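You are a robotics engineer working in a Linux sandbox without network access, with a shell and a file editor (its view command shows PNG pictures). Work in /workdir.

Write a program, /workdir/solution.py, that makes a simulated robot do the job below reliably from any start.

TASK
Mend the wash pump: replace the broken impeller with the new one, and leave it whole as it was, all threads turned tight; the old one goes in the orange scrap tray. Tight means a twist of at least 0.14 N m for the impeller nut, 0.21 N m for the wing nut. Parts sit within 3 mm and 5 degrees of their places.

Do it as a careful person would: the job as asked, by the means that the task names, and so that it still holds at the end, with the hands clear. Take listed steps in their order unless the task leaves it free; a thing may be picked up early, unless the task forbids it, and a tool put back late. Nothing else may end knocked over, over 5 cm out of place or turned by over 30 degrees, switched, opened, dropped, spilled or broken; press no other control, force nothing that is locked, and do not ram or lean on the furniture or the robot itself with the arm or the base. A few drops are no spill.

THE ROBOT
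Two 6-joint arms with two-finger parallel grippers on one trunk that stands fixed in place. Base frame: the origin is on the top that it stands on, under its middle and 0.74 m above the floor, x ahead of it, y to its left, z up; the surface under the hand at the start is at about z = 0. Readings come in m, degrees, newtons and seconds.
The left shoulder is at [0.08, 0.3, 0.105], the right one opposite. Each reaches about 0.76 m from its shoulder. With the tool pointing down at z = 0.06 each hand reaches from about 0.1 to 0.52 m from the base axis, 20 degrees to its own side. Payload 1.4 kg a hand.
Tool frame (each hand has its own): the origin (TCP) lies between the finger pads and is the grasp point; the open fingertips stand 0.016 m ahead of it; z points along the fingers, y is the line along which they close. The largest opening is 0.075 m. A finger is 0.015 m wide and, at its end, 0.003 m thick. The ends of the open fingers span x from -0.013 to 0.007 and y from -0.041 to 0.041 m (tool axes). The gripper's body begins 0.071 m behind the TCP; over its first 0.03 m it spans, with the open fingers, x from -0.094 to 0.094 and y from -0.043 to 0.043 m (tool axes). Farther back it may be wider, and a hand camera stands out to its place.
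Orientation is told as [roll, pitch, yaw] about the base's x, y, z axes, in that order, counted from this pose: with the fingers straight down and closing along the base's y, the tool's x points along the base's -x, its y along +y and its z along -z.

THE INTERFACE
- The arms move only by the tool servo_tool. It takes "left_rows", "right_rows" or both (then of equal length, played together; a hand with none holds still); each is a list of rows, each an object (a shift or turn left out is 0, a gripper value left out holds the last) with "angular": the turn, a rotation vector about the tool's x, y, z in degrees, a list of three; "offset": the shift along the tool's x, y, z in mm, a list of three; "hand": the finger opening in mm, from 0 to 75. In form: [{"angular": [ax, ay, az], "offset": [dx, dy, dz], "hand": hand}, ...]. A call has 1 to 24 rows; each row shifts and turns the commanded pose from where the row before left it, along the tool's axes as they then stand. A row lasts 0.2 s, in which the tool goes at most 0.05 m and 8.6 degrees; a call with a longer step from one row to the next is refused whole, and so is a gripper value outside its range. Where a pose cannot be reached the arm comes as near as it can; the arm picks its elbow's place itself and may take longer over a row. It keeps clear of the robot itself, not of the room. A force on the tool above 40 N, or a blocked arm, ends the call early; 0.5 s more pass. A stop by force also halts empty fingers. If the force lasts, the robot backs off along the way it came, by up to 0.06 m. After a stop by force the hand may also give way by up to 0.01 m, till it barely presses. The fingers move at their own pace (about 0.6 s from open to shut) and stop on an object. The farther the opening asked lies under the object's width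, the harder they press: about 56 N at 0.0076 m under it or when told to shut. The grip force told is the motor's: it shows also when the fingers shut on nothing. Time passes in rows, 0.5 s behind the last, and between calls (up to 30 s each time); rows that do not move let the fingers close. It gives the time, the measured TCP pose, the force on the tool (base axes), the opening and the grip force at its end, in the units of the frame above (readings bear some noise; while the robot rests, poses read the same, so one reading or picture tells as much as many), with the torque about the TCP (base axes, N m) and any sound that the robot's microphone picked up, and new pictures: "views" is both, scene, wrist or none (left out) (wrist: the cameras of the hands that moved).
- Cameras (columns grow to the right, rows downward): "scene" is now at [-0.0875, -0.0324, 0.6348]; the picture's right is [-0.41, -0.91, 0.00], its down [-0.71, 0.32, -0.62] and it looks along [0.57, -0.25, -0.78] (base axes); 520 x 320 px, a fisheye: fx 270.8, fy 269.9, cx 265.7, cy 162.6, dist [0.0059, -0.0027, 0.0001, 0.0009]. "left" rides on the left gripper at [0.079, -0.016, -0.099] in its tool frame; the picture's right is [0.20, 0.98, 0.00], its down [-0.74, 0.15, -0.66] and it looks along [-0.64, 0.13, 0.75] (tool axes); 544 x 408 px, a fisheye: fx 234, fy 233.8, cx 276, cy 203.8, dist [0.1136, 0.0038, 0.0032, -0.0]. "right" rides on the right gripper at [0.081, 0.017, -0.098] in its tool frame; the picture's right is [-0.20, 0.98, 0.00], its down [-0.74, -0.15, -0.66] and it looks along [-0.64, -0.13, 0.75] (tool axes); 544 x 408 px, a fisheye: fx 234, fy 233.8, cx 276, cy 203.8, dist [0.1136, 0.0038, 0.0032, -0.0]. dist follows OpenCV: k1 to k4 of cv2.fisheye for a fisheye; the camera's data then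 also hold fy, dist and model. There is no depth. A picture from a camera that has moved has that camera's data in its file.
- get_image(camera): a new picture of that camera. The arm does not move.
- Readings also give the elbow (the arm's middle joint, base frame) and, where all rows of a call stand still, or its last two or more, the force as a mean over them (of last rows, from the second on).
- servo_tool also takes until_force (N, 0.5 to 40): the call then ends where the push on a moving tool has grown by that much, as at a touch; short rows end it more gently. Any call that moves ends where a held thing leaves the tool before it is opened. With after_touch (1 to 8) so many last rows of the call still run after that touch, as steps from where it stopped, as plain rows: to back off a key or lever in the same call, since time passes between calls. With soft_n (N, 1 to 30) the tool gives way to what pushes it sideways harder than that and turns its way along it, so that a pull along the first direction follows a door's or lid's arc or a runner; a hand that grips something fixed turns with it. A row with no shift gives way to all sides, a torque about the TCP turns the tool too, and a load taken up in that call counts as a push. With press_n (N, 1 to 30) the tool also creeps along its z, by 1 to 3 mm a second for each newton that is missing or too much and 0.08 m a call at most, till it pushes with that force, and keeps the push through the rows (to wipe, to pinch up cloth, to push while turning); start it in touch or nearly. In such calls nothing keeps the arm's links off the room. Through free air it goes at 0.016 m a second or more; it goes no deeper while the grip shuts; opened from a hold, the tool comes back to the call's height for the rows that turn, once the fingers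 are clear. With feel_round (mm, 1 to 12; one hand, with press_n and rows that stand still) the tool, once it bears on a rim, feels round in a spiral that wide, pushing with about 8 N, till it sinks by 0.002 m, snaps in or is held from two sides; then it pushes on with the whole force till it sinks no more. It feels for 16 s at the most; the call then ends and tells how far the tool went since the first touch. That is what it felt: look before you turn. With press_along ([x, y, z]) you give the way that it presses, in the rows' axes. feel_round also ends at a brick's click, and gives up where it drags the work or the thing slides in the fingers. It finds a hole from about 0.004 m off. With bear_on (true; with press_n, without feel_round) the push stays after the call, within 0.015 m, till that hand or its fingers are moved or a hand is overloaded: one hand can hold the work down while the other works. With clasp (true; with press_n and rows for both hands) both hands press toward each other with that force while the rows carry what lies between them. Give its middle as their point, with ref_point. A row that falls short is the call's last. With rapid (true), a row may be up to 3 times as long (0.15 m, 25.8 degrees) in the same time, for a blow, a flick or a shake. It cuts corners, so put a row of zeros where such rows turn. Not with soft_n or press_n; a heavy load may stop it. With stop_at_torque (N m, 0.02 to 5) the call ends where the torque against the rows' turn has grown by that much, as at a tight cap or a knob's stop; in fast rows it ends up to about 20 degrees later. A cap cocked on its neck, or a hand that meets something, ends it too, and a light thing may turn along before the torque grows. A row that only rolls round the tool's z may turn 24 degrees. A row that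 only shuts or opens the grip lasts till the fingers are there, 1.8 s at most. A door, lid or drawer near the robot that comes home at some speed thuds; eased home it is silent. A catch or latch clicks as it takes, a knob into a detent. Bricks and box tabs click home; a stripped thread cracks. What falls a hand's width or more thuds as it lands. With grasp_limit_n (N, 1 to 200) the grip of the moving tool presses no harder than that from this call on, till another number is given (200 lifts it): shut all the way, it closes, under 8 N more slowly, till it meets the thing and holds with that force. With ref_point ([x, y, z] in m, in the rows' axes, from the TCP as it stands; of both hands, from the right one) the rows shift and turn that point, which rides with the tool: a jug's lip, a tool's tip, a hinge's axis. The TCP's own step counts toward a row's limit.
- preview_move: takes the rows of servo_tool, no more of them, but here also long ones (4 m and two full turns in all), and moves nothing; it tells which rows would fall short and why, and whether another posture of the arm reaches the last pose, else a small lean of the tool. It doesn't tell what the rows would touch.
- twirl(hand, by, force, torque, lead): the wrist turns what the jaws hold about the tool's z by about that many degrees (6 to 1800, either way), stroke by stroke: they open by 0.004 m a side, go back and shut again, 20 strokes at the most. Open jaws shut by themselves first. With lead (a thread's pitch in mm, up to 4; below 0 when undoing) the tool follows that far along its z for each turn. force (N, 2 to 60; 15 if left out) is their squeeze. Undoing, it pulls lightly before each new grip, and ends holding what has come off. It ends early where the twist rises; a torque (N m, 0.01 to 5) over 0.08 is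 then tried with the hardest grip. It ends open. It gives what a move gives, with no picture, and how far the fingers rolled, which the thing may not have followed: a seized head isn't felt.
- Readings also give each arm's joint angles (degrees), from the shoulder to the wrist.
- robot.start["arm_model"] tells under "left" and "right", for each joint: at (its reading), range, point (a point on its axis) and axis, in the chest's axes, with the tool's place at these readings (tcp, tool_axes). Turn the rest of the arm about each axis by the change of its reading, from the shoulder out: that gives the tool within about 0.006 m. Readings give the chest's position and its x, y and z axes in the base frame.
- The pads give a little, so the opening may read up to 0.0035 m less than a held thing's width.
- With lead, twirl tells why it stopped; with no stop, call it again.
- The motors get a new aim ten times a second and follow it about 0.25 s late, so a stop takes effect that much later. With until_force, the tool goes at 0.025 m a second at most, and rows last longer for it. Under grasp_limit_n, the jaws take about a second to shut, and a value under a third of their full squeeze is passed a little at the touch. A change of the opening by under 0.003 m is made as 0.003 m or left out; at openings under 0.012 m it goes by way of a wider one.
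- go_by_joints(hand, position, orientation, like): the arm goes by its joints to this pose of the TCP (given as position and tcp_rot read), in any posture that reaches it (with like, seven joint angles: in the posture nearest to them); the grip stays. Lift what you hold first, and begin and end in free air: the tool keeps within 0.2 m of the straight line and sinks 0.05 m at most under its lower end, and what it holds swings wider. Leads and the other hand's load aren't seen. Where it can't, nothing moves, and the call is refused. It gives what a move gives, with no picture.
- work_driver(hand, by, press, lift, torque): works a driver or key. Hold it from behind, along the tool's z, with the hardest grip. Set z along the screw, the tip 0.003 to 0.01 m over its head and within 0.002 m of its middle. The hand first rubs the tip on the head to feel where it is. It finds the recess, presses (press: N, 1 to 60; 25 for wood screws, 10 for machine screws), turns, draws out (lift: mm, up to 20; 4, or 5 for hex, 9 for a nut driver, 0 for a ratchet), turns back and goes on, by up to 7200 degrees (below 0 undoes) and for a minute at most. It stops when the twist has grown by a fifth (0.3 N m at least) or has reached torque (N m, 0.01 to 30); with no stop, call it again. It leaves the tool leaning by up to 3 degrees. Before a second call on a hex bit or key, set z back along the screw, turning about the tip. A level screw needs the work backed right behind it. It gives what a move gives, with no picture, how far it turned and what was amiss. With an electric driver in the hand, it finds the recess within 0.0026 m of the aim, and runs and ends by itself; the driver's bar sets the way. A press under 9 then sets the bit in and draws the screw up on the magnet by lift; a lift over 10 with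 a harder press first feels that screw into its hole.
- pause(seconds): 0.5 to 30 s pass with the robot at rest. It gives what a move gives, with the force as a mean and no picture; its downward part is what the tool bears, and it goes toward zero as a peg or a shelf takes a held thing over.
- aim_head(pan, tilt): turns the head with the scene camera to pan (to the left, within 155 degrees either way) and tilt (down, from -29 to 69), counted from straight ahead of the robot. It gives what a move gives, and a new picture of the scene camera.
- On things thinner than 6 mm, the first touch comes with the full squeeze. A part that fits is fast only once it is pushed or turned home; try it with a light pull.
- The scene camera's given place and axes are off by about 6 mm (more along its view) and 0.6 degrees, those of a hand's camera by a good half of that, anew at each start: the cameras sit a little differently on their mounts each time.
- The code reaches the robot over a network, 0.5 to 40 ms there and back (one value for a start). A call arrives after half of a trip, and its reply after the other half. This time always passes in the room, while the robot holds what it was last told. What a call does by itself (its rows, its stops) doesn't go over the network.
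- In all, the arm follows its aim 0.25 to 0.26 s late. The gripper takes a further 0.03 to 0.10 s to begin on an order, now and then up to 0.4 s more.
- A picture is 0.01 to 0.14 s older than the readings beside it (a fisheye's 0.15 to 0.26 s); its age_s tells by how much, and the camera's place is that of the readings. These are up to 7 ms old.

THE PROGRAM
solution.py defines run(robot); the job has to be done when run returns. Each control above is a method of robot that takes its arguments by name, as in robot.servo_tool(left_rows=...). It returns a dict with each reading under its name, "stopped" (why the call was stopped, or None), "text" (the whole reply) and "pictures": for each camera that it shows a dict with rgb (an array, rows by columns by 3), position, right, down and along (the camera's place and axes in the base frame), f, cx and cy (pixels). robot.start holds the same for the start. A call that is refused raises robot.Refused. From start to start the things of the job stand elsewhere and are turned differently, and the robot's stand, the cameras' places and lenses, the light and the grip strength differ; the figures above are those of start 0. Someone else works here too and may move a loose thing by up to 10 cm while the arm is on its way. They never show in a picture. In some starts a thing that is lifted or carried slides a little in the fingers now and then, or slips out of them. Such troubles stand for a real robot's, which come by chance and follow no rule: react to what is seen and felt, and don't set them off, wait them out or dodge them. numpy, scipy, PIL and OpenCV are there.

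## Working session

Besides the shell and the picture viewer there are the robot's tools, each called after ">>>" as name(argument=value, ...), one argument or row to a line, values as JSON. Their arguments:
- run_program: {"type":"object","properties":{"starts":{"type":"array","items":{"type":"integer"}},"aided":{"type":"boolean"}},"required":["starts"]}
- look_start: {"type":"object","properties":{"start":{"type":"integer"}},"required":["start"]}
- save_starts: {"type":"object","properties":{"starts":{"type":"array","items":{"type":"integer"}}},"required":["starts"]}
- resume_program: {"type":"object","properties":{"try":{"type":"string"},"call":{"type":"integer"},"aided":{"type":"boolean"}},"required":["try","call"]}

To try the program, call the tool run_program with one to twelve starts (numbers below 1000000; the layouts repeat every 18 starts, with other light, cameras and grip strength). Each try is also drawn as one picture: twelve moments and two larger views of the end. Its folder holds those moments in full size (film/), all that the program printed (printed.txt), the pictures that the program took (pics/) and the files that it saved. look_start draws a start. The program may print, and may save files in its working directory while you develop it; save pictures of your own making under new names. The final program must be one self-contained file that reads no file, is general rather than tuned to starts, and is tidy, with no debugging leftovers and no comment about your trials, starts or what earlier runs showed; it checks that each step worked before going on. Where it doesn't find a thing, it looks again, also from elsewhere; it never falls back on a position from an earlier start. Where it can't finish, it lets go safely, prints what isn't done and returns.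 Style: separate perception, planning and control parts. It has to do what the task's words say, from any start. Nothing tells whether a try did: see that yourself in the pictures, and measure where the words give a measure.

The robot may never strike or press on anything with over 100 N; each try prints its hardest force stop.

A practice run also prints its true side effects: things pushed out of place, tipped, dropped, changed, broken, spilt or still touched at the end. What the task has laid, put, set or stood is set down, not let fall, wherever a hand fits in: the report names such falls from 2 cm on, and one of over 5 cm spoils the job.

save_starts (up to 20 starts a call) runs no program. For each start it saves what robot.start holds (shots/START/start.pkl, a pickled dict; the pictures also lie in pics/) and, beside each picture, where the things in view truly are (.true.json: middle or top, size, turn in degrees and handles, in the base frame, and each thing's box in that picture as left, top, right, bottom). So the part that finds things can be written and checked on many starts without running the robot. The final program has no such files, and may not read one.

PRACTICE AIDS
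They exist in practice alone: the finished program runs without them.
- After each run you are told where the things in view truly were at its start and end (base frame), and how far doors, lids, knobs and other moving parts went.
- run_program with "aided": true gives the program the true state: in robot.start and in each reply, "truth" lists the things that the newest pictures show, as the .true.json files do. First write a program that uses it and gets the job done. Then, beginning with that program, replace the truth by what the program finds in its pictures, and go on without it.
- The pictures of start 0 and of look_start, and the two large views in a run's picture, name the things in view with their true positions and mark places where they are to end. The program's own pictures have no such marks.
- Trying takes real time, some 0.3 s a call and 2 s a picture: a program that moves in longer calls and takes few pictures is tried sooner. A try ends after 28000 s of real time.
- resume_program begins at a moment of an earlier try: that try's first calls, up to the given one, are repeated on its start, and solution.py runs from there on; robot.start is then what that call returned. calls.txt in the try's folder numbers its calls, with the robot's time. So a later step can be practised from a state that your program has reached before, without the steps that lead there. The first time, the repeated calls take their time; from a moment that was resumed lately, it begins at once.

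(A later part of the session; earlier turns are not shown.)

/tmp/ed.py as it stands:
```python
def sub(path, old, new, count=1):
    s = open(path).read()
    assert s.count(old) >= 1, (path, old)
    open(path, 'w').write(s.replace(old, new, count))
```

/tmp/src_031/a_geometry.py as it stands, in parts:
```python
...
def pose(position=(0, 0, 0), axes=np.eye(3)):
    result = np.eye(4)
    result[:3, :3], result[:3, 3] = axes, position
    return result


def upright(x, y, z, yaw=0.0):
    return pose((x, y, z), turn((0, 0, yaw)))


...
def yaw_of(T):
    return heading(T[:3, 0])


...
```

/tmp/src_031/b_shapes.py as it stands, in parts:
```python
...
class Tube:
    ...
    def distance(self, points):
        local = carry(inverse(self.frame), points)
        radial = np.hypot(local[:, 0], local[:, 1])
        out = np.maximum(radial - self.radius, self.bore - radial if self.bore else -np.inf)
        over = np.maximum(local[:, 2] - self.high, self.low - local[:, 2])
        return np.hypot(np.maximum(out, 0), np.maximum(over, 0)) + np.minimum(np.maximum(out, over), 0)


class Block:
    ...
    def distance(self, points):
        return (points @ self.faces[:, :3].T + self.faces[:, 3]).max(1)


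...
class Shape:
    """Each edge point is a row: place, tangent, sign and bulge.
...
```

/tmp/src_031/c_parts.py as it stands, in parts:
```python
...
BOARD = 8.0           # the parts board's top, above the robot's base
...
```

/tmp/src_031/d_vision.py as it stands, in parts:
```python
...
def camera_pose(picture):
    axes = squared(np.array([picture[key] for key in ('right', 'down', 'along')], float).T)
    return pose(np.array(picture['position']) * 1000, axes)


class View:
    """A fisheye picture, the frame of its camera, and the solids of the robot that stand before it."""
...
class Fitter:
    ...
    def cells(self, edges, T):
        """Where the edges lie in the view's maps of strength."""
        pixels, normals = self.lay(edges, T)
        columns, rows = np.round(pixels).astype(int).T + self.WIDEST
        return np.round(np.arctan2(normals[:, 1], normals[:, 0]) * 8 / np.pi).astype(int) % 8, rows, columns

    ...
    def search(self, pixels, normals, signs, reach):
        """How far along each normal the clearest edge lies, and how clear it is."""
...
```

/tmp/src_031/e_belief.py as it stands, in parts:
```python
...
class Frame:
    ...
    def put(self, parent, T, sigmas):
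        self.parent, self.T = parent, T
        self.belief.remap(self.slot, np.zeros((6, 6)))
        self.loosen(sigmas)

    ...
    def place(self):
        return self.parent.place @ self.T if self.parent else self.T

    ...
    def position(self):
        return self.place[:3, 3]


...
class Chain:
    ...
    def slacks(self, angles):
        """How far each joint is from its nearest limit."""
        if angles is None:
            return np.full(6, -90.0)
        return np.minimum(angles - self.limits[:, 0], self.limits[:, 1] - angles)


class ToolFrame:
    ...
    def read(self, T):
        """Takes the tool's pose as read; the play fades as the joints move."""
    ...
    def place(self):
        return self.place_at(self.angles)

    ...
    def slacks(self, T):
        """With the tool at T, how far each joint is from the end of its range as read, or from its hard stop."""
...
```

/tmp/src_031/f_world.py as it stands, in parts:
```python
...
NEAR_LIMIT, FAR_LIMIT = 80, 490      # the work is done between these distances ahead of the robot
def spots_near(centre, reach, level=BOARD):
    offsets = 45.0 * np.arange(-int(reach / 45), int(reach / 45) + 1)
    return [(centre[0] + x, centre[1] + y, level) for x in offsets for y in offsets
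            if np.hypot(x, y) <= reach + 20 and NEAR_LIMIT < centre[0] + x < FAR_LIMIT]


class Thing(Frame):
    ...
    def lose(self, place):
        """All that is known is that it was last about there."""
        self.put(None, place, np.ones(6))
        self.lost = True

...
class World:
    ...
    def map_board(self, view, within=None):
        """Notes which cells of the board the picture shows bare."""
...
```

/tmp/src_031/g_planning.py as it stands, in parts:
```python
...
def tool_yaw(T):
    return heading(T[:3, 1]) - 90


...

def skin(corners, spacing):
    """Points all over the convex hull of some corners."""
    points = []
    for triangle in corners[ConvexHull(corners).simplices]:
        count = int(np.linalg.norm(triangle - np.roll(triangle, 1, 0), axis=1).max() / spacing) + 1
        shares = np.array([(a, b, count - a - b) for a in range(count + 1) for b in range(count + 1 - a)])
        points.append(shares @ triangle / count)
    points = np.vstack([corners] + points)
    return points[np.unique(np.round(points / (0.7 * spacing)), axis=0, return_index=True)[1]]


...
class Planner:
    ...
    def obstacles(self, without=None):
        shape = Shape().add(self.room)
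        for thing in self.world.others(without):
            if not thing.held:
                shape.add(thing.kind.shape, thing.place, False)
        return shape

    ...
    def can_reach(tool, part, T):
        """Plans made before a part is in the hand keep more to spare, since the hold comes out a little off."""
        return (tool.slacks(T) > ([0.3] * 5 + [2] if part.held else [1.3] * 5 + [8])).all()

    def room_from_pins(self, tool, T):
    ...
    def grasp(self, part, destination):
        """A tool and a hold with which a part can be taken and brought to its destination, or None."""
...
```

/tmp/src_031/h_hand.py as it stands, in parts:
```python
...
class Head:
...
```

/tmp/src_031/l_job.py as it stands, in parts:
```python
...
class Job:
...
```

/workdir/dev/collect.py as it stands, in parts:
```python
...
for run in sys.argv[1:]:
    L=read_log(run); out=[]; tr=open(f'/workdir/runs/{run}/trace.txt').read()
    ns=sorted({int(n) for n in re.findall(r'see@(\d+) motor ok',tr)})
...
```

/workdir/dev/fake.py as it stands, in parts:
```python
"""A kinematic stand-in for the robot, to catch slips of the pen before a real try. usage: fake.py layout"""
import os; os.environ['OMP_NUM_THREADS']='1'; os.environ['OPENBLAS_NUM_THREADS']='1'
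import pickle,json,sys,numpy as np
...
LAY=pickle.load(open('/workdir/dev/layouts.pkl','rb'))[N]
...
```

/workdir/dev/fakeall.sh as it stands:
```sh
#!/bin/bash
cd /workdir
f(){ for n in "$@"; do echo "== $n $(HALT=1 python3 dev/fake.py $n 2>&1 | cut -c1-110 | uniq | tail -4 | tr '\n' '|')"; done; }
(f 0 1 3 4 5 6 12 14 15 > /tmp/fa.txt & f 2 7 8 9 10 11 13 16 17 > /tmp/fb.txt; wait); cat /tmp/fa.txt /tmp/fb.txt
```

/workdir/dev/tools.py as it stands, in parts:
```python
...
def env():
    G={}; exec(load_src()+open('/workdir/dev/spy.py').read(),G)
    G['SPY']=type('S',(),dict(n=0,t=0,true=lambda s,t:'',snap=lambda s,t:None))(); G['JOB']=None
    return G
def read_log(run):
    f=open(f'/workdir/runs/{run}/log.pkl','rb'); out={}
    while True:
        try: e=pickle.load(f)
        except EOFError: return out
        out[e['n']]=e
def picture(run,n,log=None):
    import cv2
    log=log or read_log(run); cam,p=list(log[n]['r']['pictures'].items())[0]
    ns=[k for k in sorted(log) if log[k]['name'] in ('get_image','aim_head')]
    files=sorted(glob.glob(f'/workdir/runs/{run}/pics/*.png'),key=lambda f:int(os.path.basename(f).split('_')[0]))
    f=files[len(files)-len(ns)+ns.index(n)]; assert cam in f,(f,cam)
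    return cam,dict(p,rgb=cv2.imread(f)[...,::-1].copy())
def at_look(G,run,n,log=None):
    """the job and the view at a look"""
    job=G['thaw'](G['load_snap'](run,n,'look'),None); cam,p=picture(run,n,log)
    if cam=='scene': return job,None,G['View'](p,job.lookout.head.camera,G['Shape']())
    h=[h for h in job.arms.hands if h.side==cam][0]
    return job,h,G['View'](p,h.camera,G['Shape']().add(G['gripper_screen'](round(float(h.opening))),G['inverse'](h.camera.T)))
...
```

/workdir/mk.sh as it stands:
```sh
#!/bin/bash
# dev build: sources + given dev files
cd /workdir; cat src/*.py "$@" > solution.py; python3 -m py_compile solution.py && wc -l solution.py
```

>>> run_program(
  starts=[132,112],
  aided=true,
)

```text
start 132: the program ran to its end; ended at 1296 s after 673 calls; force stops 0; side effects: none; picture: runs/032_start132/film.png
truly, at the start (base frame, m): new impeller middle [0.103, -0.129, 0.011], turned -145.0 degrees; guide ring middle [0.26, 0.0, 0.091], turned -90.0 degrees; pump housing middle [0.253, 0.0, 0.104], turned -90.0 degrees; wing nut middle [0.32, 0.0, 0.12], turned -90.0 degrees; wing nut middle [0.226, 0.049, 0.12], turned -90.0 degrees; wing nut middle [0.226, -0.049, 0.12], turned -90.0 degrees; scrap top [0.246, -0.258, 0.012], turned -8.0 degrees; orange scrap tray middle [0.246, -0.258, 0.019], turned -8.0 degrees; teal t-shirt middle [0.311, -0.567, 0.032], its own corners (two of the hem, then the upper outer ends) [[0.315, -0.646, 0.001], [0.307, -0.574, 0.001], [0.409, -0.518, 0.001], [0.234, -0.622, 0.001]], the middle of its top edge [0.333, -0.483, 0.005], 21% lying open; wash pump motor middle [0.26, 0.0, 0.065], turned -90.0 degrees; green parts board middle [0.27, 0.0, 0.004], turned -90.0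 degrees; pump leaflet middle [0.595, 0.0, 0.133], turned -90.0 degrees
truly, at the end (base frame, m): new impeller middle [0.067, -0.09, 0.007], turned -152.0 degrees; guide ring middle [0.288, 0.277, 0.025], turned -70.0 degrees; pump housing middle [0.237, 0.174, 0.038], turned -90.0 degrees; impeller nut middle [0.38, -0.202, 0.016], turned -113.0 degrees; wing nut middle [0.363, 0.158, 0.018], turned -46.0 degrees; wing nut middle [0.363, 0.233, 0.018], turned -34.0 degrees; wing nut middle [0.364, -0.158, 0.018], turned 3.0 degrees; broken impeller middle [0.245, -0.257, 0.019], turned -119.0 degrees; scrap top [0.245, -0.26, 0.012], turned -9.0 degrees; teal t-shirt middle [0.311, -0.567, 0.032], its own corners (two of the hem, then the upper outer ends) [[0.315, -0.646, 0.001], [0.307, -0.574, 0.001], [0.409, -0.518, 0.001], [0.234, -0.622, 0.001]], the middle of its top edge [0.333, -0.483, 0.005], 21% lying open; orange scrap tray middle [0.245, -0.26, 0.019], turned -9.0 degrees
Trying to fit the new impeller: the new impeller is not where it was.
Trying to fit the new impeller: the new impeller cannot be found.
Trying to fit the new impeller: the new impeller cannot be found.
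Trying to fit the new impeller: the new impeller cannot be found.
Trying to fit the new impeller: the new impeller cannot be found.
Trying to fit the new impeller: the new impeller cannot be found.
Not done: fit the new impeller; fit the impeller nut; fit the guide ring; fit the housing; fit the wing nut; fit the wing nut; fit the wing nut; check the scrap tray; take the hands away.
t 1296 calls 673 cpu 149

start 112: the program ran to its end; ended at 1373 s after 736 calls; force stops 0; side effects: none; picture: runs/032_start112/film.png
truly, at the start (base frame, m): new impeller middle [0.132, -0.069, 0.015], turned -125.0 degrees; guide ring middle [0.26, 0.0, 0.091], turned -90.0 degrees; pump housing middle [0.253, 0.0, 0.104], turned -90.0 degrees; wing nut middle [0.32, 0.0, 0.12], turned -90.0 degrees; wing nut middle [0.226, 0.049, 0.12], turned -90.0 degrees; wing nut middle [0.226, -0.049, 0.12], turned -90.0 degrees; scrap top [0.25, -0.31, 0.012], turned -90.0 degrees; orange scrap tray middle [0.25, -0.31, 0.019], turned -90.0 degrees; teal t-shirt middle [0.311, -0.567, 0.032], its own corners (two of the hem, then the upper outer ends) [[0.315, -0.646, 0.001], [0.307, -0.574, 0.001], [0.409, -0.518, 0.001], [0.234, -0.622, 0.001]], the middle of its top edge [0.333, -0.483, 0.005], 21% lying open; pump leaflet middle [0.596, 0.024, 0.133], turned -91.0 degrees; wash pump motor middle [0.26, 0.0, 0.065], turned -90.0 degrees; green parts board middle [0.27, 0.0, 0.004], turned -90.0 degrees
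truly, at the end (base frame, m): guide ring middle [0.259, 0.0, 0.091], turned -90.0 degrees; pump housing middle [0.253, -0.001, 0.104], turned -90.0 degrees; impeller nut middle [0.26, 0.0, 0.099], turned 58.0 degrees; wing nut middle [0.32, 0.0, 0.12], turned 122.0 degrees; wing nut middle [0.226, 0.049, 0.12], turned 17.0 degrees; wing nut middle [0.225, -0.049, 0.12], turned 133.0 degrees; broken impeller middle [0.25, -0.309, 0.019], turned -104.0 degrees; scrap top [0.25, -0.31, 0.012], turned -90.0 degrees; teal t-shirt middle [0.311, -0.567, 0.032], its own corners (two of the hem, then the upper outer ends) [[0.315, -0.646, 0.001], [0.307, -0.574, 0.001], [0.409, -0.518, 0.001], [0.234, -0.622, 0.001]], the middle of its top edge [0.333, -0.483, 0.005], 21% lying open; orange scrap tray middle [0.25, -0.31, 0.019], turned -90.0 degrees
The pump is mended. Tightened to (N m): impeller nut 0.31, wing nut 0.36, wing nut 0.35, wing nut 0.34.
t 1373 calls 736 cpu 86
```

```bash
cd /workdir; n=$(grep -n "new impeller is not where" runs/032_start132/trace.txt | head -1 | cut -d: -f1); sed -n "$((n-22)),$((n+14))p" runs/032_start132/trace.txt | cut -c1-230; grep -n "NEAR_LIMIT\|FAR_LIMIT" src/*.py dev/*.py | cut -c1-170; sed -n 200,224p dev/spy.py
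```

```text
#328 [638] r 4r {'until_force': 15} p[262.3  -1.  138.2] yaw 10.9 lean 0.2 lag[-1.4 -0.5 -0.6][-0.2  0.2  0.1] trim[ 1.5 -1.   0.5 -0.2 -0.4 -0. ] F[-2.1 -2.8 -1.5] T[ 0.04 -0.01  0.  ] o 52.0 g 24 q4 84
   see@329 old impeller ok 0.75 n90 d[ 0.1 -0.1  0.7  0.1 -0.2  0. ] / 0.77 n91 d[-0.5 -0.2  1.4  0.   0.1  0.1] col 1.00 sd[0.7 0.3 0.8 0.8 1.5 1.1] 0.2s
        at [262.   -1.2 122.4] yaw 0.1 tilt 0.4 offseat [ 0.96  0.39 44.34] inhand [ 0.5 -0.1 15.5] | true [261.   1. 122.] yaw -90.0 tilt 0 offseat [ 1.  1. 44.]
#331 [643] r 16r  p[ 245.7 -257.4   78.3] yaw -17.2 lean 0.4 lag[ 1.3 -0.3 -0.4][ 0.2 -0.2  0.1] F[-0.1 -0.4  0.2] T[ 0.    0.01 -0.02] o 52.0 g 24 q4 65
   see@332 scrap tray ok 0.75 n81 d[-1.7  0.3 -2.3 -1.1  0.1 -0. ] / 0.80 n85 d[-2.6  0.6  1.2 -2.   1.9 -0.2] col 1.00 sd[1.6 2.6 1.4 0.8 1.  0.8] 0.2s
        at [ 246.8 -259.8    6.3] yaw 82.1 tilt 1.3 | true [ 246. -258.    8.] yaw -8.0 tilt 0
   see@332 old impeller ok 0.77 n90 d[-0.2 -0.1  0.3 -0.1  0.1  0. ] / 0.79 n91 d[-0.9 -0.1  1.3 -0.3  0.6 -0. ] col 1.00 sd[0.4 0.2 0.4 0.5 0.4 1.1] 0.1s
        at [ 245.8 -257.5   63.6] yaw -27.8 tilt 0.4 inhand [ 0.7 -0.1 15.3] | true [ 245. -255.   63.] yaw -118.0 tilt 0
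#333 [646] r 8r  p[ 247.8 -259.1   32.5] yaw -17.2 lean 0.4 lag[-0.4 -1.  -1.3][ 0.2 -0.3  0. ] F[-0.7  0.   0.2] T[-0.01 -0.02 -0.04] o 52.0 g 24 q4 53
#334 [647] r 4r {'until_force': 8} p[ 248.  -259.6   28.8] yaw -17.3 lean 0.1 lag[-0.5 -0.4 -1.7][0.  0.1 0.2] F[1.9 1.4 2.6] T[-0.11  0.   -0.01] o 52.0 g 24 q4 52
   ! 335 stopped in row 3 (right hand): the force on the tool changed by as much as was asked; the commanded pose now lies on the row's line, as far along as the tool go
#335 [648] r 4r {'until_force': 8} p[ 247.9 -259.6   28.8] yaw -17.3 lean 0.1 lag[0. 0. 0.][0. 0. 0.] F[ 0.3 -0.7  2.2] T[-0.08 -0.01  0.01] o 52.0 g 24 q4 52
#336 [650] r 3r [64.9] p[ 248.3 -258.6   29.1] yaw -17.4 lean 0.4 lag[-0.4 -1.  -0.3][-0.3  0.1  0.1] F[0.3 0.3 1.4] T[-0.02 -0.01  0.04] o 64.9 g 0 q4 52
#337 [652] r 6r {'until_force': 15} p[ 247.8 -258.8   62.3] yaw -17.4 lean 0.3 lag[ 0.  -0.8  1. ][-0.2 -0.   0.1] F[-0.   0.  -1.1] T[ 0.01 -0.04 -0.04] o 64.9 g 0 q4 60
   see@338 old impeller ok 0.78 n104 d[-0.7 -2.5  0.1 -0.2  0.   0. ] / 0.80 n104 d[-0.7 -2.7  0.2 -0.7 -0.2  0. ] col 1.00 sd[0.8 0.7 0.7 0.6 0.6 2.3] 0.2s
        at [ 246.3 -259.7   13.5] yaw -28.2 tilt 0.1 | true [ 245. -257.   12.] yaw -119.0 tilt 0
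====== step 9 fit the new impeller at call 338 t 652 cpu 54
   plan new impeller -> on_pump: right yaw -1 pitch -0 0.2s
#340 [656] r 12r [70.0] p[ 103.1 -132.8   50.1] yaw -0.6 lean 6.2 lag[ 1.9  1.  -0.6][-0.1 -0.4 -0.2] F[ 0.1 -0.5  1.2] T[-0.01  0.03  0.  ] o 70.0 g 0 q4 60
   see@341 new impeller NO 0.17 n104 d[ 0.3 -0.1 -2.8  0.6  0.7  0. ] / 0.17 n104 d[-5.3 -4.2 -0.8  1.1  1.2 -0. ] col 0.17 sd[ 1.1  1.3  2.6  2.2  2.1 10. ] 0.2s
        at [ 106.9 -131.7    0.7] yaw 0.1 tilt 6.6 | true [ 67. -90.   0.] yaw -152.0 tilt 0
   search@341 new impeller NO [] at [ 106.9 -131.7    0.7] yaw 0.1 tilt 6.6 0.2s 
!!!!!! TROUBLE <run_path>.Trouble: the new impeller is not where it was
#342 [660] r 8r {'until_force': 15} p[ 104.3 -132.1   99.7] yaw -0.9 lean 6.2 lag[ 0.7  0.3 -0.2][-0.1 -0.4  0.1] F[-0.3  0.3 -1.1] T[ 0.02 -0.01  0.  ] o 70.0 g 0 q4 72
#344 [664] r 13r [75.0] p[ 106.1 -135.5  130.2] yaw 73.9 lean 0.4 lag[-0.5 -1.  -0.3][-0.2  0.3  0.5] F[ 0.4 -0.5 -0.2] T[-0.02 -0.02 -0.04] o 75.0 g 0 q4 77
   search@345 new impeller NO [] at [ 106.9 -131.7    0.7] yaw 0.1 tilt 6.6 0.3s 
#347 [668] r 12r [75.0] p[ 106.7 -136.5  129.8] yaw 5.1 lean 0.3 lag[-1.1  0.1  0.2][-0.2  0.2 -0.6] F[0.2 1.1 1.1] T[ 0.03 -0.03  0.04] o 75.0 g 0 q4 78
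   search@348 new impeller NO [] at [ 106.9 -131.7    0.7] yaw 0.1 tilt 6.6 0.3s 
#350 [674] r 22r [75.0] p[ 105.7 -136.6  129.5] yaw -215.8 lean 0.1 lag[-0.1  0.1  0.5][-0.1 -0.   0.2] F[0.2 0.3 0.4] T[ 0.   -0.01 -0.02] o 75.0 g 0 q4 78
   search@351 new impeller NO [] at [ 106.9 -131.7    0.7] yaw 0.1 tilt 6.6 0.3s 
#355 [688] r 51r  p[ 208.4 -512.7  185.6] yaw -54.6 lean 3.6 lag[ 0.3 -0.  -0.6][ 0.  -0.1 -0.4] F[-0.5  1.  -1.1] T[0.02 0.05 0.01] o 75.0 g 0 q4 85
   search@356 new impeller NO [] at [ 106.9 -131.7    0.7] yaw 0.1 tilt 6.6 1.3s 
   search@357 new impeller NO [] at [ 106.9 -131.7    0.7] yaw 0.1 tilt 6.6 1.4s 
   search@358 new impeller NO [] at [ 106.9 -131.7    0.7] yaw 0.1 tilt 6.6 1.4s 
#360 [701] r 18r [75.0] p[183.  -99.5 191.5] yaw 58.2 lean 5.0 lag[ 1.2  0.3 -1.6][-0.3 -0.2 -0. ] F[0.1 1.5 0.8] T[ 0.01  0.03 -0.03] o 75.0 g 0 q4 85
   see@361 motor ok 0.62 n289 d[-0.9  0.2 -0.5 -0.1  0.1  0.1] / 0.62 n289 d[-0.8  0.3 -0.6 -0.1  0.1  0.1] col 1.00 sd[1.  1.1 0.6 0.2 0.2 0.3] 0.2s
        at [260.2  -2.4   8.2] yaw 0.2 tilt 0.1 | true [260.   0.   8.] yaw -90.0 tilt 0
src/f_world.py:5:NEAR_LIMIT, FAR_LIMIT = 80, 490      # the work is done between these distances ahead of the robot
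src/f_world.py:11:            if np.hypot(x, y) <= reach + 20 and NEAR_LIMIT < centre[0] + x < FAR_LIMIT]
src/f_world.py:87:        self.cells = np.array([(x, y, BOARD) for x in range(NEAR_LIMIT, FAR_LIMIT, 5) for y in range(-640, 641, 5)])
src/f_world.py:236:        return low[0] > NEAR_LIMIT and self.bare[under].mean() > 0.985
src/f_world.py:280:        return (NEAR_LIMIT < (self.view.camera.place @ T)[0, 3] < FAR_LIMIT and self.screen.distance(middle)[0] > 2
src/g_planning.py:110:        profile = (FAR_LIMIT, 0), (FAR_LIMIT + 110, 270), (900, 270), (900, 0)
src/i_lookout.py:10:        self.everywhere = spots_near(((NEAR_LIMIT + FAR_LIMIT) / 2, 0), 620)
dev/spy.py:43:    job.lookout.everywhere = spots_near(((NEAR_LIMIT + FAR_LIMIT) / 2, 0), 620)
    say(f'====== step {job.done} {name} at call {SPY.n} t {SPY.t:.0f} cpu {time.process_time():.0f}'); SPY.snap('step')
    return old(job, name, action)


def load_snap(run, call, tag=None):
    f, found = open(f'/workdir/runs/{run}/snaps.pkl', 'rb'), None
    while True:
        try: n, t, data = pickle.load(f)
        except EOFError: return found
        if n == call and (tag is None or t.startswith(tag)): found = data
        if n > call: return found


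def run(robot):
    global TRACE, SPY, JOB
    TRACE = open('trace.txt', 'w'); SPY = Spy(robot, RESUME[1] if RESUME else 0)
    JOB = thaw(load_snap(*RESUME), SPY) if RESUME else Job(SPY)
    try:
        JOB.run()
    except SystemExit:
        print('stopped on purpose')
    except Exception:
        say(traceback.format_exc()); print(traceback.format_exc())
    say(f'====== end t {SPY.t:.0f} calls {SPY.n} cpu {time.process_time():.0f}')
    print(f't {SPY.t:.0f} calls {SPY.n} cpu {time.process_time():.0f}')
```

```bash
cd /workdir; sed -i 's/^NEAR_LIMIT, FAR_LIMIT = 80, 490      #/NEAR_LIMIT, FAR_LIMIT = -10, 490     #/' src/f_world.py; sed -n 5p src/f_world.py; ./mk.sh dev/spy.py; sed -n 25,60p dev/spy.py; grep -n "new\b\|argv" dev/fake.py | head -20; cat dev/tools.py | sed -n 1,70p
```

```text
NEAR_LIMIT, FAR_LIMIT = -10, 490     # the work is done between these distances ahead of the robot
2559 solution.py


def freeze(job):
    by_id = {id(v): k for k, v in _shared().items()}
    by_id[id(job.lookout.head.robot)] = '#robot'; by_id[id(job.world.cells)] = '#cells'
    class P(pickle.Pickler):
        def persistent_id(s, o): return by_id.get(id(o))
    f = io.BytesIO(); P(f, 4).dump(job)
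    return f.getvalue()


def thaw(data, robot):
    class U(pickle.Unpickler):
        def persistent_load(s, k):
            return robot if k == '#robot' else World().cells if k == '#cells' else globals()[k]
    job = U(io.BytesIO(data)).load()
    for t in job.world.things: t.__dict__.setdefault('astray', t.__dict__.get('toppled', False))
    for h in job.arms.hands: h.__dict__.setdefault('gentle', False); h.chain.__dict__.setdefault('foot', h.chain.points[0] * (1, 1, 0))
    job.lookout.everywhere = spots_near(((NEAR_LIMIT + FAR_LIMIT) / 2, 0), 620)
    return job


class Spy:
    def __init__(s, robot, n=0):
        s.robot, s.start, s.Refused, s.n, s.truth, s.t = robot, robot.start, robot.Refused, n, [], 0
        s.log = open('log.pkl', 'wb'); s.snaps = open('snaps.pkl', 'wb')
        s.note('start', {}, s.start)

    def note(s, name, kw, r):
        if r.get('truth'): s.truth = r['truth']
        s.t = r.get('t', s.t)
        slim = {k: v for k, v in r.items() if k not in ('pictures', 'text')}
        slim['pictures'] = {c: {k: v for k, v in p.items() if k != 'rgb'} for c, p in r.get('pictures', {}).items()}
        pickle.dump(dict(n=s.n, name=name, kw=kw, r=slim), s.log); s.log.flush()
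        for l in r.get('text', '').split('\n'):
            if l and not l.startswith(('t:', 'left_', 'right_', 'chest', 'head pan', 'left joints', 'right joints', 'taken', 'stops so far')):
5:N=int(sys.argv[1]); REAL=len(sys.argv)>2
13:    key={'motor':'pump','scrap tray':'tray','new impeller':'new'}[thing.kind.name]
import os,sys,pickle,glob,json
def load_src(names=None):
    code=''.join(open(f).read() for f in sorted(glob.glob('/workdir/src/*.py')) if names is None or os.path.basename(f)[0] in names)
    return code
def draw(view,pts,S=2,col=(0,0,255),im=None,gamma=0.75):
    import cv2,numpy as np
    if im is None: im=cv2.resize((255*(view.rgb[...,::-1]/255)**gamma).astype(np.uint8),None,fx=S,fy=S,interpolation=cv2.INTER_CUBIC)
    for u in view.project(pts):
        if np.abs(u).max()<2000: cv2.circle(im,tuple(int(a) for a in np.round(((u+.5)*S-.5)*16)),12,col,-1,cv2.LINE_AA,4)
    return im
def tile(ims,cols,out):
    import cv2,numpy as np
    h=max(i.shape[0] for i in ims); w=max(i.shape[1] for i in ims); rows=(len(ims)+cols-1)//cols
    M=np.zeros((rows*h,cols*w,3),np.uint8)
    for k,i in enumerate(ims): M[(k//cols)*h:(k//cols)*h+i.shape[0],(k%cols)*w:(k%cols)*w+i.shape[1]]=i
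    cv2.imwrite(out,M)
def bundle(G,build,dims,free,items,reaches=(4,3,2,1.5,1.5),verbose=True):
    """items: list of dict(view,T,cov,screen,[arg]); refines dims[free] and poses"""
    import numpy as np
    nudge,carry,inverse,step_of=G['nudge'],G['carry'],G['inverse'],G['step_of']
    d0=dict(dims)
    for it in items: it.setdefault('T0',it['T'])
    for reach in reaches:
        H=np.eye(len(free))*0.02; g=np.array([d0[k]-dims[k] for k in free])*0.02; sup=[]
        cache={}
        def shapes(arg):
            if repr(arg) not in cache:
                a=() if arg is None else (arg,)
                cache[repr(arg)]=[build(dims,*a)]+[build({**dims,k:dims[k]+0.01},*a) for k in free]
            return cache[repr(arg)]
        for it in items:
            sh=shapes(it.get('arg')); v=it['view']
            F=G['Fitter'](v,sh[0],it.get('screen') or G['Shape'](),it['T0'],it['cov']); fit=F.refine(it['T'],(reach,reach)); it['T']=T=fit.T; it['fit']=fit; it['F']=F; sup.append(fit.support)
            eye=inverse(T)[:3,3]; E=sh[0].edges_from(eye)
            ok=v.shows(carry(T,E[:,:3]),F.screen)&~sh[0].hides(E[:,:3],eye)
            if ok.sum()<8: continue
            px,n=F.lay(E[ok],T); off,cl=F.search(px,n,E[ok][:,6],reach); w=cl/(1+(off/(reach/2.5))**2)**2/.36
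            A=np.einsum('nij,ni->nj',F.rates(E[ok],T),n)
            B=np.array([((v.project(carry(T,s.edges_from(eye)[ok][:,:3]))-px)*n).sum(1)/0.01 for s in sh[1:]]).T
            AA=A.T@(A*w[:,None])+F.prior; AB=A.T@(B*w[:,None]); a=A.T@(w*off)-F.prior@step_of(inverse(it['T0'])@T)
            H+=B.T@(B*w[:,None])-AB.T@np.linalg.solve(AA,AB); g+=B.T@(w*off)-AB.T@np.linalg.solve(AA,a)
        s=np.linalg.solve(H,g)
        for k,x in zip(free,s): dims[k]+=float(np.clip(x,-3,3))
        if verbose: print(round(np.mean(sup),3),{k:round(dims[k],2) for k in free})
    if verbose: print('sd',dict(zip(free,np.sqrt(np.diag(np.linalg.inv(H))).round(2).tolist())))
    return dims

def offline(run,files,upto=10**6,quiet=True,patch=None):
    """replays a try through sources + dev files; returns the globals"""
    import io,contextlib
    G={}; exec(load_src()+''.join(open('/workdir/'+f).read() for f in files),G); G['REPLAY']=(run,upto); G['OFFLINE']=True
    if patch: patch(G)
    class Stub:
        class Refused(Exception): pass
    try:
        with contextlib.redirect_stdout(io.StringIO() if quiet else sys.stdout): G['run'](Stub())
    except AttributeError as e:
        if 'Stub' not in str(e): raise
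    return G

def env():
    G={}; exec(load_src()+open('/workdir/dev/spy.py').read(),G)
    G['SPY']=type('S',(),dict(n=0,t=0,true=lambda s,t:'',snap=lambda s,t:None))(); G['JOB']=None
    return G
def read_log(run):
    f=open(f'/workdir/runs/{run}/log.pkl','rb'); out={}
    while True:
        try: e=pickle.load(f)
        except EOFError: return out
        out[e['n']]=e
```

```bash
cd /workdir; cat > /tmp/d5.py <<'EOF'
import os; os.environ['OMP_NUM_THREADS']='1'
import sys; sys.path.insert(0,'dev')
from tools import *
import numpy as np
np.set_printoptions(precision=1,suppress=True,linewidth=200)
G=env(); G['say']=lambda *a:print(*a) if a[0].startswith('   search') else None
globals().update({k:v for k,v in G.items() if not k.startswith('__') and k not in('picture',)})
log=read_log('032_start132')
for n in (341,345,348,351):
    job,h,v=at_look(G,'032_start132',n,log); G['JOB']=job; w=job.world; G['SPY'].n=n
    t=w.new; t.lose(t.place); w.search(v,t,spots_near(t.position,135))
P=job.arms.planner
for y in (-30,-60,-90,-120,-150,-180,-210,-240):
    line=f'{y:5d}'
    for x in (20,40,60,80,100,130):
        t.put(None,upright(x,y,0),np.ones(6)); t.lost=False
        room=P.obstacles(t).distance([np.array([x,y,5.])])[0]
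        if room<30: line+='    in  '; continue
        plan=P.grasp(t,P.on_pump) or P.grasp(t,P.on_board)
        line+= f" {'R' if plan[0].camera_side>0 else 'L'}{tool_yaw(t.place@plan[1]):4.0f}/{-np.degrees(np.arcsin(plan[1][2,0])):2.0f}"[:8].ljust(8) if plan else '   none '
    print(line,flush=True)
EOF
timeout 150 python3 /tmp/d5.py
```

```text
   search@341 new impeller ok [0.79] at [ 67.8 -92.3  -0.1] yaw 0.1 tilt 0.8 0.5s 
   search@345 new impeller ok [0.71] at [ 65.7 -92.2   0.2] yaw 0.1 tilt 0.8 0.5s 
   search@348 new impeller ok [0.81] at [ 67.5 -92.4   0.2] yaw 0.1 tilt 0.4 0.4s 
   search@351 new impeller ok [0.7] at [ 65.9 -92.5   1. ] yaw 0.1 tilt 0.6 0.4s 
  -30    in      in      in   R-199/2 L  22/  L -78/-
  -60    in      in   L   0/- L   3/- L -84/- L -94/-
  -90 R-229/3 L -18/- L -15/- R  10/- R  19/- R-213/-
 -120 R-153/- R-159/- R-165/- R   9/- R  47/- R-261/-
 -150 R-195/- R  23/- R  30/- R  37/- R  45/- R  35/-
 -180 R  63/- R  54/- R  45/- R  36/- R  27/- R  -0/-
 -210   none    none     in     none    none  R   7/-
 -240    in      in      in      in      in     none 
```

```bash
cd /workdir; sed -n 1,30p dev/fake.py | cut -c1-200; sed -n 70,100p dev/tools.py | cut -c1-200
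```

```text
"""A kinematic stand-in for the robot, to catch slips of the pen before a real try. usage: fake.py layout"""
import os; os.environ['OMP_NUM_THREADS']='1'; os.environ['OPENBLAS_NUM_THREADS']='1'
import pickle,json,sys,numpy as np
sys.path.insert(0,'/workdir/dev'); from tools import load_src
N=int(sys.argv[1]); REAL=len(sys.argv)>2
exec(load_src())
TRUTH={}
for f in ('scene','right','left'):
    for t in json.load(open(f'/workdir/shots/{N}/pics/000_{f}.true.json'))['things']: TRUTH.setdefault(t['name'],t)
LAY=pickle.load(open('/workdir/dev/layouts.pkl','rb'))[N]
if os.environ.get('LAY'): LAY=json.loads(os.environ['LAY'])
def fake_search(w,view,thing,*areas):
    key={'motor':'pump','scrap tray':'tray','new impeller':'new'}[thing.kind.name]
    x,y,yaw=LAY[key]; thing.put(None,upright(x,y,BOARD,yaw),np.ones(6)*.5); thing.lost=False; return True
def fake_map(w,view,within=None):
    c=w.cells; ok=(abs(c[:,0]-270)<143)&(abs(c[:,1]-LAY['pump'][1])<408)
    w.bare[:]=ok
real_see=World.see
def fake_see(w,view,thing):
    if REAL: real_see(w,view,thing)
    return True
World.search=fake_search; World.map_board=fake_map; World.see=fake_see; _sf=World.see_fingers; World.see_fingers=lambda *a:(_sf(*a),True)[1]
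if not REAL: World.turn_scores=lambda w,v,t:np.eye(36)[(N*7+int(t.seat[1,3]))%36]
NUT=[None]
_init=Spanner.__init__
def init(s,*a): _init(s,*a); NUT[0]=s
Spanner.__init__=init
exec(open('/workdir/dev/spy.py').read())
class Fake:
    class Refused(Exception): pass
        out[e['n']]=e
def picture(run,n,log=None):
    import cv2
    log=log or read_log(run); cam,p=list(log[n]['r']['pictures'].items())[0]
    ns=[k for k in sorted(log) if log[k]['name'] in ('get_image','aim_head')]
    files=sorted(glob.glob(f'/workdir/runs/{run}/pics/*.png'),key=lambda f:int(os.path.basename(f).split('_')[0]))
    f=files[len(files)-len(ns)+ns.index(n)]; assert cam in f,(f,cam)
    return cam,dict(p,rgb=cv2.imread(f)[...,::-1].copy())
def at_look(G,run,n,log=None):
    """the job and the view at a look"""
    job=G['thaw'](G['load_snap'](run,n,'look'),None); cam,p=picture(run,n,log)
    if cam=='scene': return job,None,G['View'](p,job.lookout.head.camera,G['Shape']())
    h=[h for h in job.arms.hands if h.side==cam][0]
    return job,h,G['View'](p,h.camera,G['Shape']().add(G['gripper_screen'](round(float(h.opening))),G['inverse'](h.camera.T)))
def snaps(run):
    f=open(f'/workdir/runs/{run}/snaps.pkl','rb'); S={}
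    while True:
        try: n,t,d=pickle.load(f)
        except EOFError: return S
        if t.startswith('look'): S[n]=d
def crop(v,centre,half,S,pts=None,text='',gamma=0.6,col=(0,0,255)):
    import cv2,numpy as np
    c=np.clip(np.round(v.project(centre)).astype(int),half,v.size-half); x0,y0=c-half
    im=cv2.resize((255*(v.rgb[y0:y0+2*half,x0:x0+2*half,::-1]/255)**gamma).astype(np.uint8),None,fx=S,fy=S,interpolation=cv2.INTER_CUBIC)
    if pts is not None:
        for u in v.project(pts): cv2.circle(im,tuple(int(a) for a in np.round(((u-[x0,y0]+.5)*S-.5)*16)),20,col,-1,cv2.LINE_AA,4)
    cv2.putText(im,text,(3,14),0,.45,(0,255,255),1); return im
```

```bash
cd /workdir; sed -i 's/^def fake_see(w,view,thing):/def fake_see(w,view,thing,*a):/' dev/fake.py; cat > /tmp/d6.py <<'EOF'
import os; os.environ['OMP_NUM_THREADS']='1'
import sys,glob; sys.path.insert(0,'dev')
from tools import *
import numpy as np
np.set_printoptions(precision=1,suppress=True,linewidth=200)
G=env(); G['say']=lambda *a:None
globals().update({k:v for k,v in G.items() if not k.startswith('__') and k not in('picture',)})
for run in sys.argv[1:]:
    log=read_log(run); cam,p=picture(run,5,log)
    w=World(); G['JOB']=None
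    head=Head(None,w.belief); head.neck.put(None,camera_pose(p),(1,1,1,.1,.1,.1)); v=View(p,head.camera,Shape())
    ev=spots_near(((NEAR_LIMIT+FAR_LIMIT)/2,0),620); out=[]
    for t in (w.pump,w.tray,w.new):
        ok=w.search(v,t,ev); out.append(f'{t.position.round()} {yaw_of(t.place):.0f}' if ok else 'NO')
    w.map_board(v,~w.bare); b=w.cells[w.bare]
    old=[l.split(' at ')[1].split(' tilt')[0] for l in open(f'runs/{run}/trace.txt') if 'search@5 ' in l]
    print(run,out,'bare x<115:',(b[:,0]<115).sum(),'\n      was',old,flush=True)
EOF
(timeout 170 python3 /tmp/d6.py $(ls runs | grep -E "^(026|032)_start") > /tmp/s6.txt 2>&1 &
for L in '{"pump":[260,0,0],"tray":[246,-258,-8],"new":[67,-90,0]}' '{"pump":[260,0,0],"tray":[246,-258,-8],"new":[40,-150,0]}' '{"pump":[260,0,0],"tray":[250,-310,0],"new":[62,-62,0]}' '{"pump":[260,0,0],"tray":[250,-310,0],"new":[80,-180,0]}'; do echo "$L $(LAY=$L HALT=1 timeout 60 python3 dev/fake.py 6 2>&1 | cut -c1-110 | uniq | tail -3 | tr '\n' '|')"; done; wait); cat /tmp/s6.txt
```

```text
{"pump":[260,0,0],"tray":[246,-258,-8],"new":[67,-90,0]} noroute [208.63 512.27 184.96] [ 67. -90.  57.] 55.00000000463612 -13.971724626240118|stopped on purpose|t 641 calls 354 cpu 18|
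{"pump":[260,0,0],"tray":[246,-258,-8],"new":[40,-150,0]} The pump is mended. Tightened to (N m): impeller nut 0.27, wing nut 0.34, wing nut 0.34, wing nut 0.34.|t 1277 calls 752 cpu 24|
{"pump":[260,0,0],"tray":[250,-310,0],"new":[62,-62,0]} noroute [ 62.  -62.   49.6] [259.84   0.24 149.6 ] 0.3165480472238471 -116.29923935224461|stopped on purpose|t 657 calls 365 cpu 15|
{"pump":[260,0,0],"tray":[250,-310,0],"new":[80,-180,0]} The pump is mended. Tightened to (N m): impeller nut 0.27, wing nut 0.34, wing nut 0.34, wing nut 0.34.|t 1277 calls 752 cpu 25|
026_start100 ['[257. -11.   8.] -0', '[ 247. -322.    8.] -0', '[ 159. -166.    9.] -0'] bare x<115: 0 
      was ['[256.6 -10.7   8. ] yaw -0.3', '[ 247.1 -322.1    7.7] yaw -0.1', '[ 158.6 -165.5    8.5] yaw -0.0']
026_start101 ['[263.  -1.   8.] 0', '[ 264. -260.    8.] -123', '[ 181. -126.    8.] 0'] bare x<115: 0 
      was ['[263.2  -1.4   8. ] yaw 0.5', '[ 264.4 -259.7    8. ] yaw 57.1', '[ 180.8 -126.1    7.8] yaw 0.0']
026_start102 ['[257. -95.   8.] 0', '[ 216. -394.    8.] 82', '[ 180. -234.    8.] 0'] bare x<115: 0 
      was ['[257.3 -94.5   8. ] yaw 0.5', '[ 215.7 -394.2    7.8] yaw 81.8', '[ 179.6 -234.4    8.2] yaw 0.0']
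026_start103 ['[256. -44.   8.] 1', '[ 249. -352.    8.] -179', '[ 227. -175.    8.] 0'] bare x<115: 0 
      was ['[256.3 -44.2   8. ] yaw 0.8', '[ 249.  -352.3    7.8] yaw 0.5', '[ 226.8 -174.8    8.3] yaw 0.0']
026_start104 ['[262.  12.   8.] 1', '[ 257. -300.    8.] 1', '[122. -87.   1.] 0'] bare x<115: 0 
      was ['[262.   11.8   8. ] yaw 0.6', '[ 257.4 -299.8    7.6] yaw 0.6', '[119.1 -85.9   8.1] yaw 0.1']
026_start105 ['[262.  49.   8.] 0', '[ 209. -213.    8.] 4', '[142. -28.   8.] 0'] bare x<115: 0 
      was ['[261.5  49.2   8. ] yaw 0.3', '[ 209.4 -213.2    7.8] yaw 4.2', '[141.8 -28.4   7.8] yaw 0.0']
026_start106 ['[258.  57.   8.] 0', '[ 251. -253.    8.] 1', '[ 280. -102.    8.] -0'] bare x<115: 0 
      was ['[258.2  57.    8. ] yaw 0.4', '[ 250.8 -253.2    7.7] yaw 0.7', '[ 279.7 -101.7    8. ] yaw -0.0']
026_start107 ['[264.   3.   8.] 1', '[ 260. -307.    8.] 2', '[ 251. -136.    9.] -0'] bare x<115: 0 
      was ['[263.6   3.    8. ] yaw 0.8', '[ 259.8 -307.     7.9] yaw 1.8', '[ 250.7 -135.8    8.6] yaw -0.0']
026_start108 ['[259. -85.   8.] 1', '[ 230. -372.    8.] 81', '[ 223. -249.    8.] 0'] bare x<115: 0 
      was ['[259.4 -85.    8. ] yaw 0.6', '[ 230.4 -371.7    7.8] yaw 81.0', '[ 223.1 -248.8    8.1] yaw 0.0']
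026_start109 ['[265.  -4.   8.] 0', '[ 256. -315.    8.] 0', '[ 143. -210.    8.] -0'] bare x<115: 0 
      was ['[265.   -3.6   8. ] yaw 0.1', '[ 255.5 -315.1    7.8] yaw 0.0', '[ 142.8 -210.1    8.1] yaw -0.0']
026_start110 ['[261.  -4.   8.] 0', '[ 249. -314.    8.] -0', '[ 292. -162.    8.] 0'] bare x<115: 0 
      was ['[261.1  -3.7   8. ] yaw 0.1', '[ 248.5 -314.     7.7] yaw -0.4', '[ 291.6 -161.8    8.1] yaw 0.0']
026_start111 ['[253.  -4.   8.] 0', '[ 264. -260.    8.] 36', '[ 136. -180.    8.] 0'] bare x<115: 0 
      was ['[252.7  -4.    8. ] yaw 0.1', '[ 264.3 -260.2    7.9] yaw 36.5', '[ 135.9 -179.8    7.7] yaw 0.0']
032_start112 ['[258.   1.   8.] -0', '[ 247. -311.    8.] -1', '[132. -71.   8.] -0'] bare x<115: 0 
      was ['[257.6   0.7   8. ] yaw -0.2', '[ 246.5 -310.8    7.7] yaw -0.9', '[132.1 -70.7   7.8] yaw -0.0']
```

```bash
cd /workdir; cat > /tmp/e2.py <<'EOF'
import sys; sys.path.insert(0,'/tmp')
from ed import sub
sub('src/g_planning.py','''def skin(corners, spacing):
''','''def room_from_trunk(tool, T):
    """How far from the robot's own axis an arm passes on its way to a pose."""
    foot, way = tool.chain.foot[:2], T[:2, 3] - tool.chain.foot[:2]
    return np.linalg.norm(foot + np.clip(-foot @ way / (way @ way), 0, 1) * way)


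def skin(corners, spacing):
''')
sub('src/g_planning.py','''        return (tool.slacks(T) > ([0.3] * 5 + [2] if part.held else [1.3] * 5 + [8])).all()
''','''        spare = [0.3] * 5 + [2] if part.held else [1.3] * 5 + [8]
        return (tool.slacks(T) > spare).all() and room_from_trunk(tool, T) > 80
''')
EOF
python3 /tmp/e2.py; tail -8 dev/fake.py | cut -c1-200; python3 - <<'EOF'
s=open('/workdir/dev/fake.py').read()
i=s.index('class Fake:')
s=s[:i]+'''if os.environ.get('ONLY9'):
    def _clear(job):
        w=job.world
        for t,(x,y) in zip([w.housing,w.ring,w.cap,w.old]+w.nuts,[(237,174),(288,277),(380,-202),(245,-257),(363,158),(363,233),(364,-158)]):
            t.put(None,upright(x,y,BOARD),np.ones(6)*.5)
        w.new.put(None,upright(*LAY['new'][:2],0),np.ones(6)*.5)
    Job.steps=lambda job:[('survey',job.lookout.survey),('clear',partial(_clear,job)),('fit new',partial(job.fit,job.world.new)),('away',job.withdraw)]
'''+s[i:]
open('/workdir/dev/fake.py','w').write(s)
EOF
t(){ for p in "$@"; do L="{\"pump\":[260,0,0],\"tray\":[246,-258,-8],\"new\":[$p,0]}"; echo "$p $(LAY=$L ONLY9=1 HALT=1 timeout 60 python3 dev/fake.py 6 2>&1 | cut -c1-110 | uniq | tail -3 | sed 's/Tightened.*//' | tr '\n' '|')"; done; }; (t 67,-90 62,-62 80,-60 40,-90 40,-120 100,-60 80,-30 20,-150 > /tmp/t1.txt & t 60,-120 80,-90 80,-120 100,-90 100,-30 60,-150 50,-105 90,-75 > /tmp/t2.txt; wait); cat /tmp/t1.txt /tmp/t2.txt
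```

```text
    r=_route(p,tool,start,goal,points,*a)
    if r is None:
        pickle.dump((freeze(JOB),start,goal,points,tool.camera_side),open('/tmp/noroute.pkl','wb'))
        print('noroute',start[:3,3],goal[:3,3],tool_yaw(start),tool_yaw(goal))
        if os.environ.get('HALT'): raise SystemExit
    return r
Planner.route=route
run(Fake(N))
67,-90 The pump is mended. |t 49 calls 34 cpu 3|
62,-62 The pump is mended. |t 49 calls 34 cpu 3|
80,-60 The pump is mended. |t 49 calls 34 cpu 3|
40,-90 The pump is mended. |t 50 calls 34 cpu 3|
40,-120 The pump is mended. |t 55 calls 35 cpu 2|
100,-60 The pump is mended. |t 49 calls 34 cpu 2|
80,-30 The pump is mended. |t 54 calls 34 cpu 3|
20,-150 The pump is mended. |t 55 calls 35 cpu 2|
60,-120 The pump is mended. |t 60 calls 36 cpu 2|
80,-90 The pump is mended. |t 47 calls 34 cpu 2|
80,-120 The pump is mended. |t 47 calls 33 cpu 2|
100,-90 The pump is mended. |t 49 calls 34 cpu 2|
100,-30 The pump is mended. |t 52 calls 35 cpu 2|
60,-150 The pump is mended. |t 48 calls 34 cpu 2|
50,-105 The pump is mended. |t 50 calls 34 cpu 3|
90,-75 The pump is mended. |t 49 calls 34 cpu 2|
```

```bash
cd /workdir; dev/fakeall.sh | cut -c1-40 | sort | uniq | tr '\n' ';'; echo; ./mk.sh; awk 'length>120' solution.py | wc -l; grep -cE "pickle|truth|SPY|say\(|open\(" solution.py; diff /tmp/candidate_031.py solution.py; cp solution.py /tmp/candidate_033.py
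```

```text
== 0 The pump is mended. Tightened to (N;== 1 The pump is mended. Tightened to (N;== 10 The pump is mended. Tightened to (;== 11 The pump is mended. Tightened to (;== 12 The pump is mended. Tightened to (;== 13 The pump is mended. Tightened to (;== 14 The pump is mended. Tightened to (;== 15 The pump is mended. Tightened to (;== 16 The pump is mended. Tightened to (;== 17 The pump is mended. Tightened to (;== 2 The pump is mended. Tightened to (N;== 3 The pump is mended. Tightened to (N;== 4 The pump is mended. Tightened to (N;== 5 The pump is mended. Tightened to (N;== 6 The pump is mended. Tightened to (N;== 7 The pump is mended. Tightened to (N;== 8 The pump is mended. Tightened to (N;== 9 The pump is mended. Tightened to (N;
2342 solution.py
0
0
852c852
< NEAR_LIMIT, FAR_LIMIT = 80, 490      # the work is done between these distances ahead of the robot
---
> NEAR_LIMIT, FAR_LIMIT = -10, 490     # the work is done between these distances ahead of the robot
1241a1242,1247
> def room_from_trunk(tool, T):
>     """How far from the robot's own axis an arm passes on its way to a pose."""
>     foot, way = tool.chain.foot[:2], T[:2, 3] - tool.chain.foot[:2]
>     return np.linalg.norm(foot + np.clip(-foot @ way / (way @ way), 0, 1) * way)
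> 
> 
1334c1340,1341
<         return (tool.slacks(T) > ([0.3] * 5 + [2] if part.held else [1.3] * 5 + [8])).all()
---
>         spare = [0.3] * 5 + [2] if part.held else [1.3] * 5 + [8]
>         return (tool.slacks(T) > spare).all() and room_from_trunk(tool, T) > 80
```

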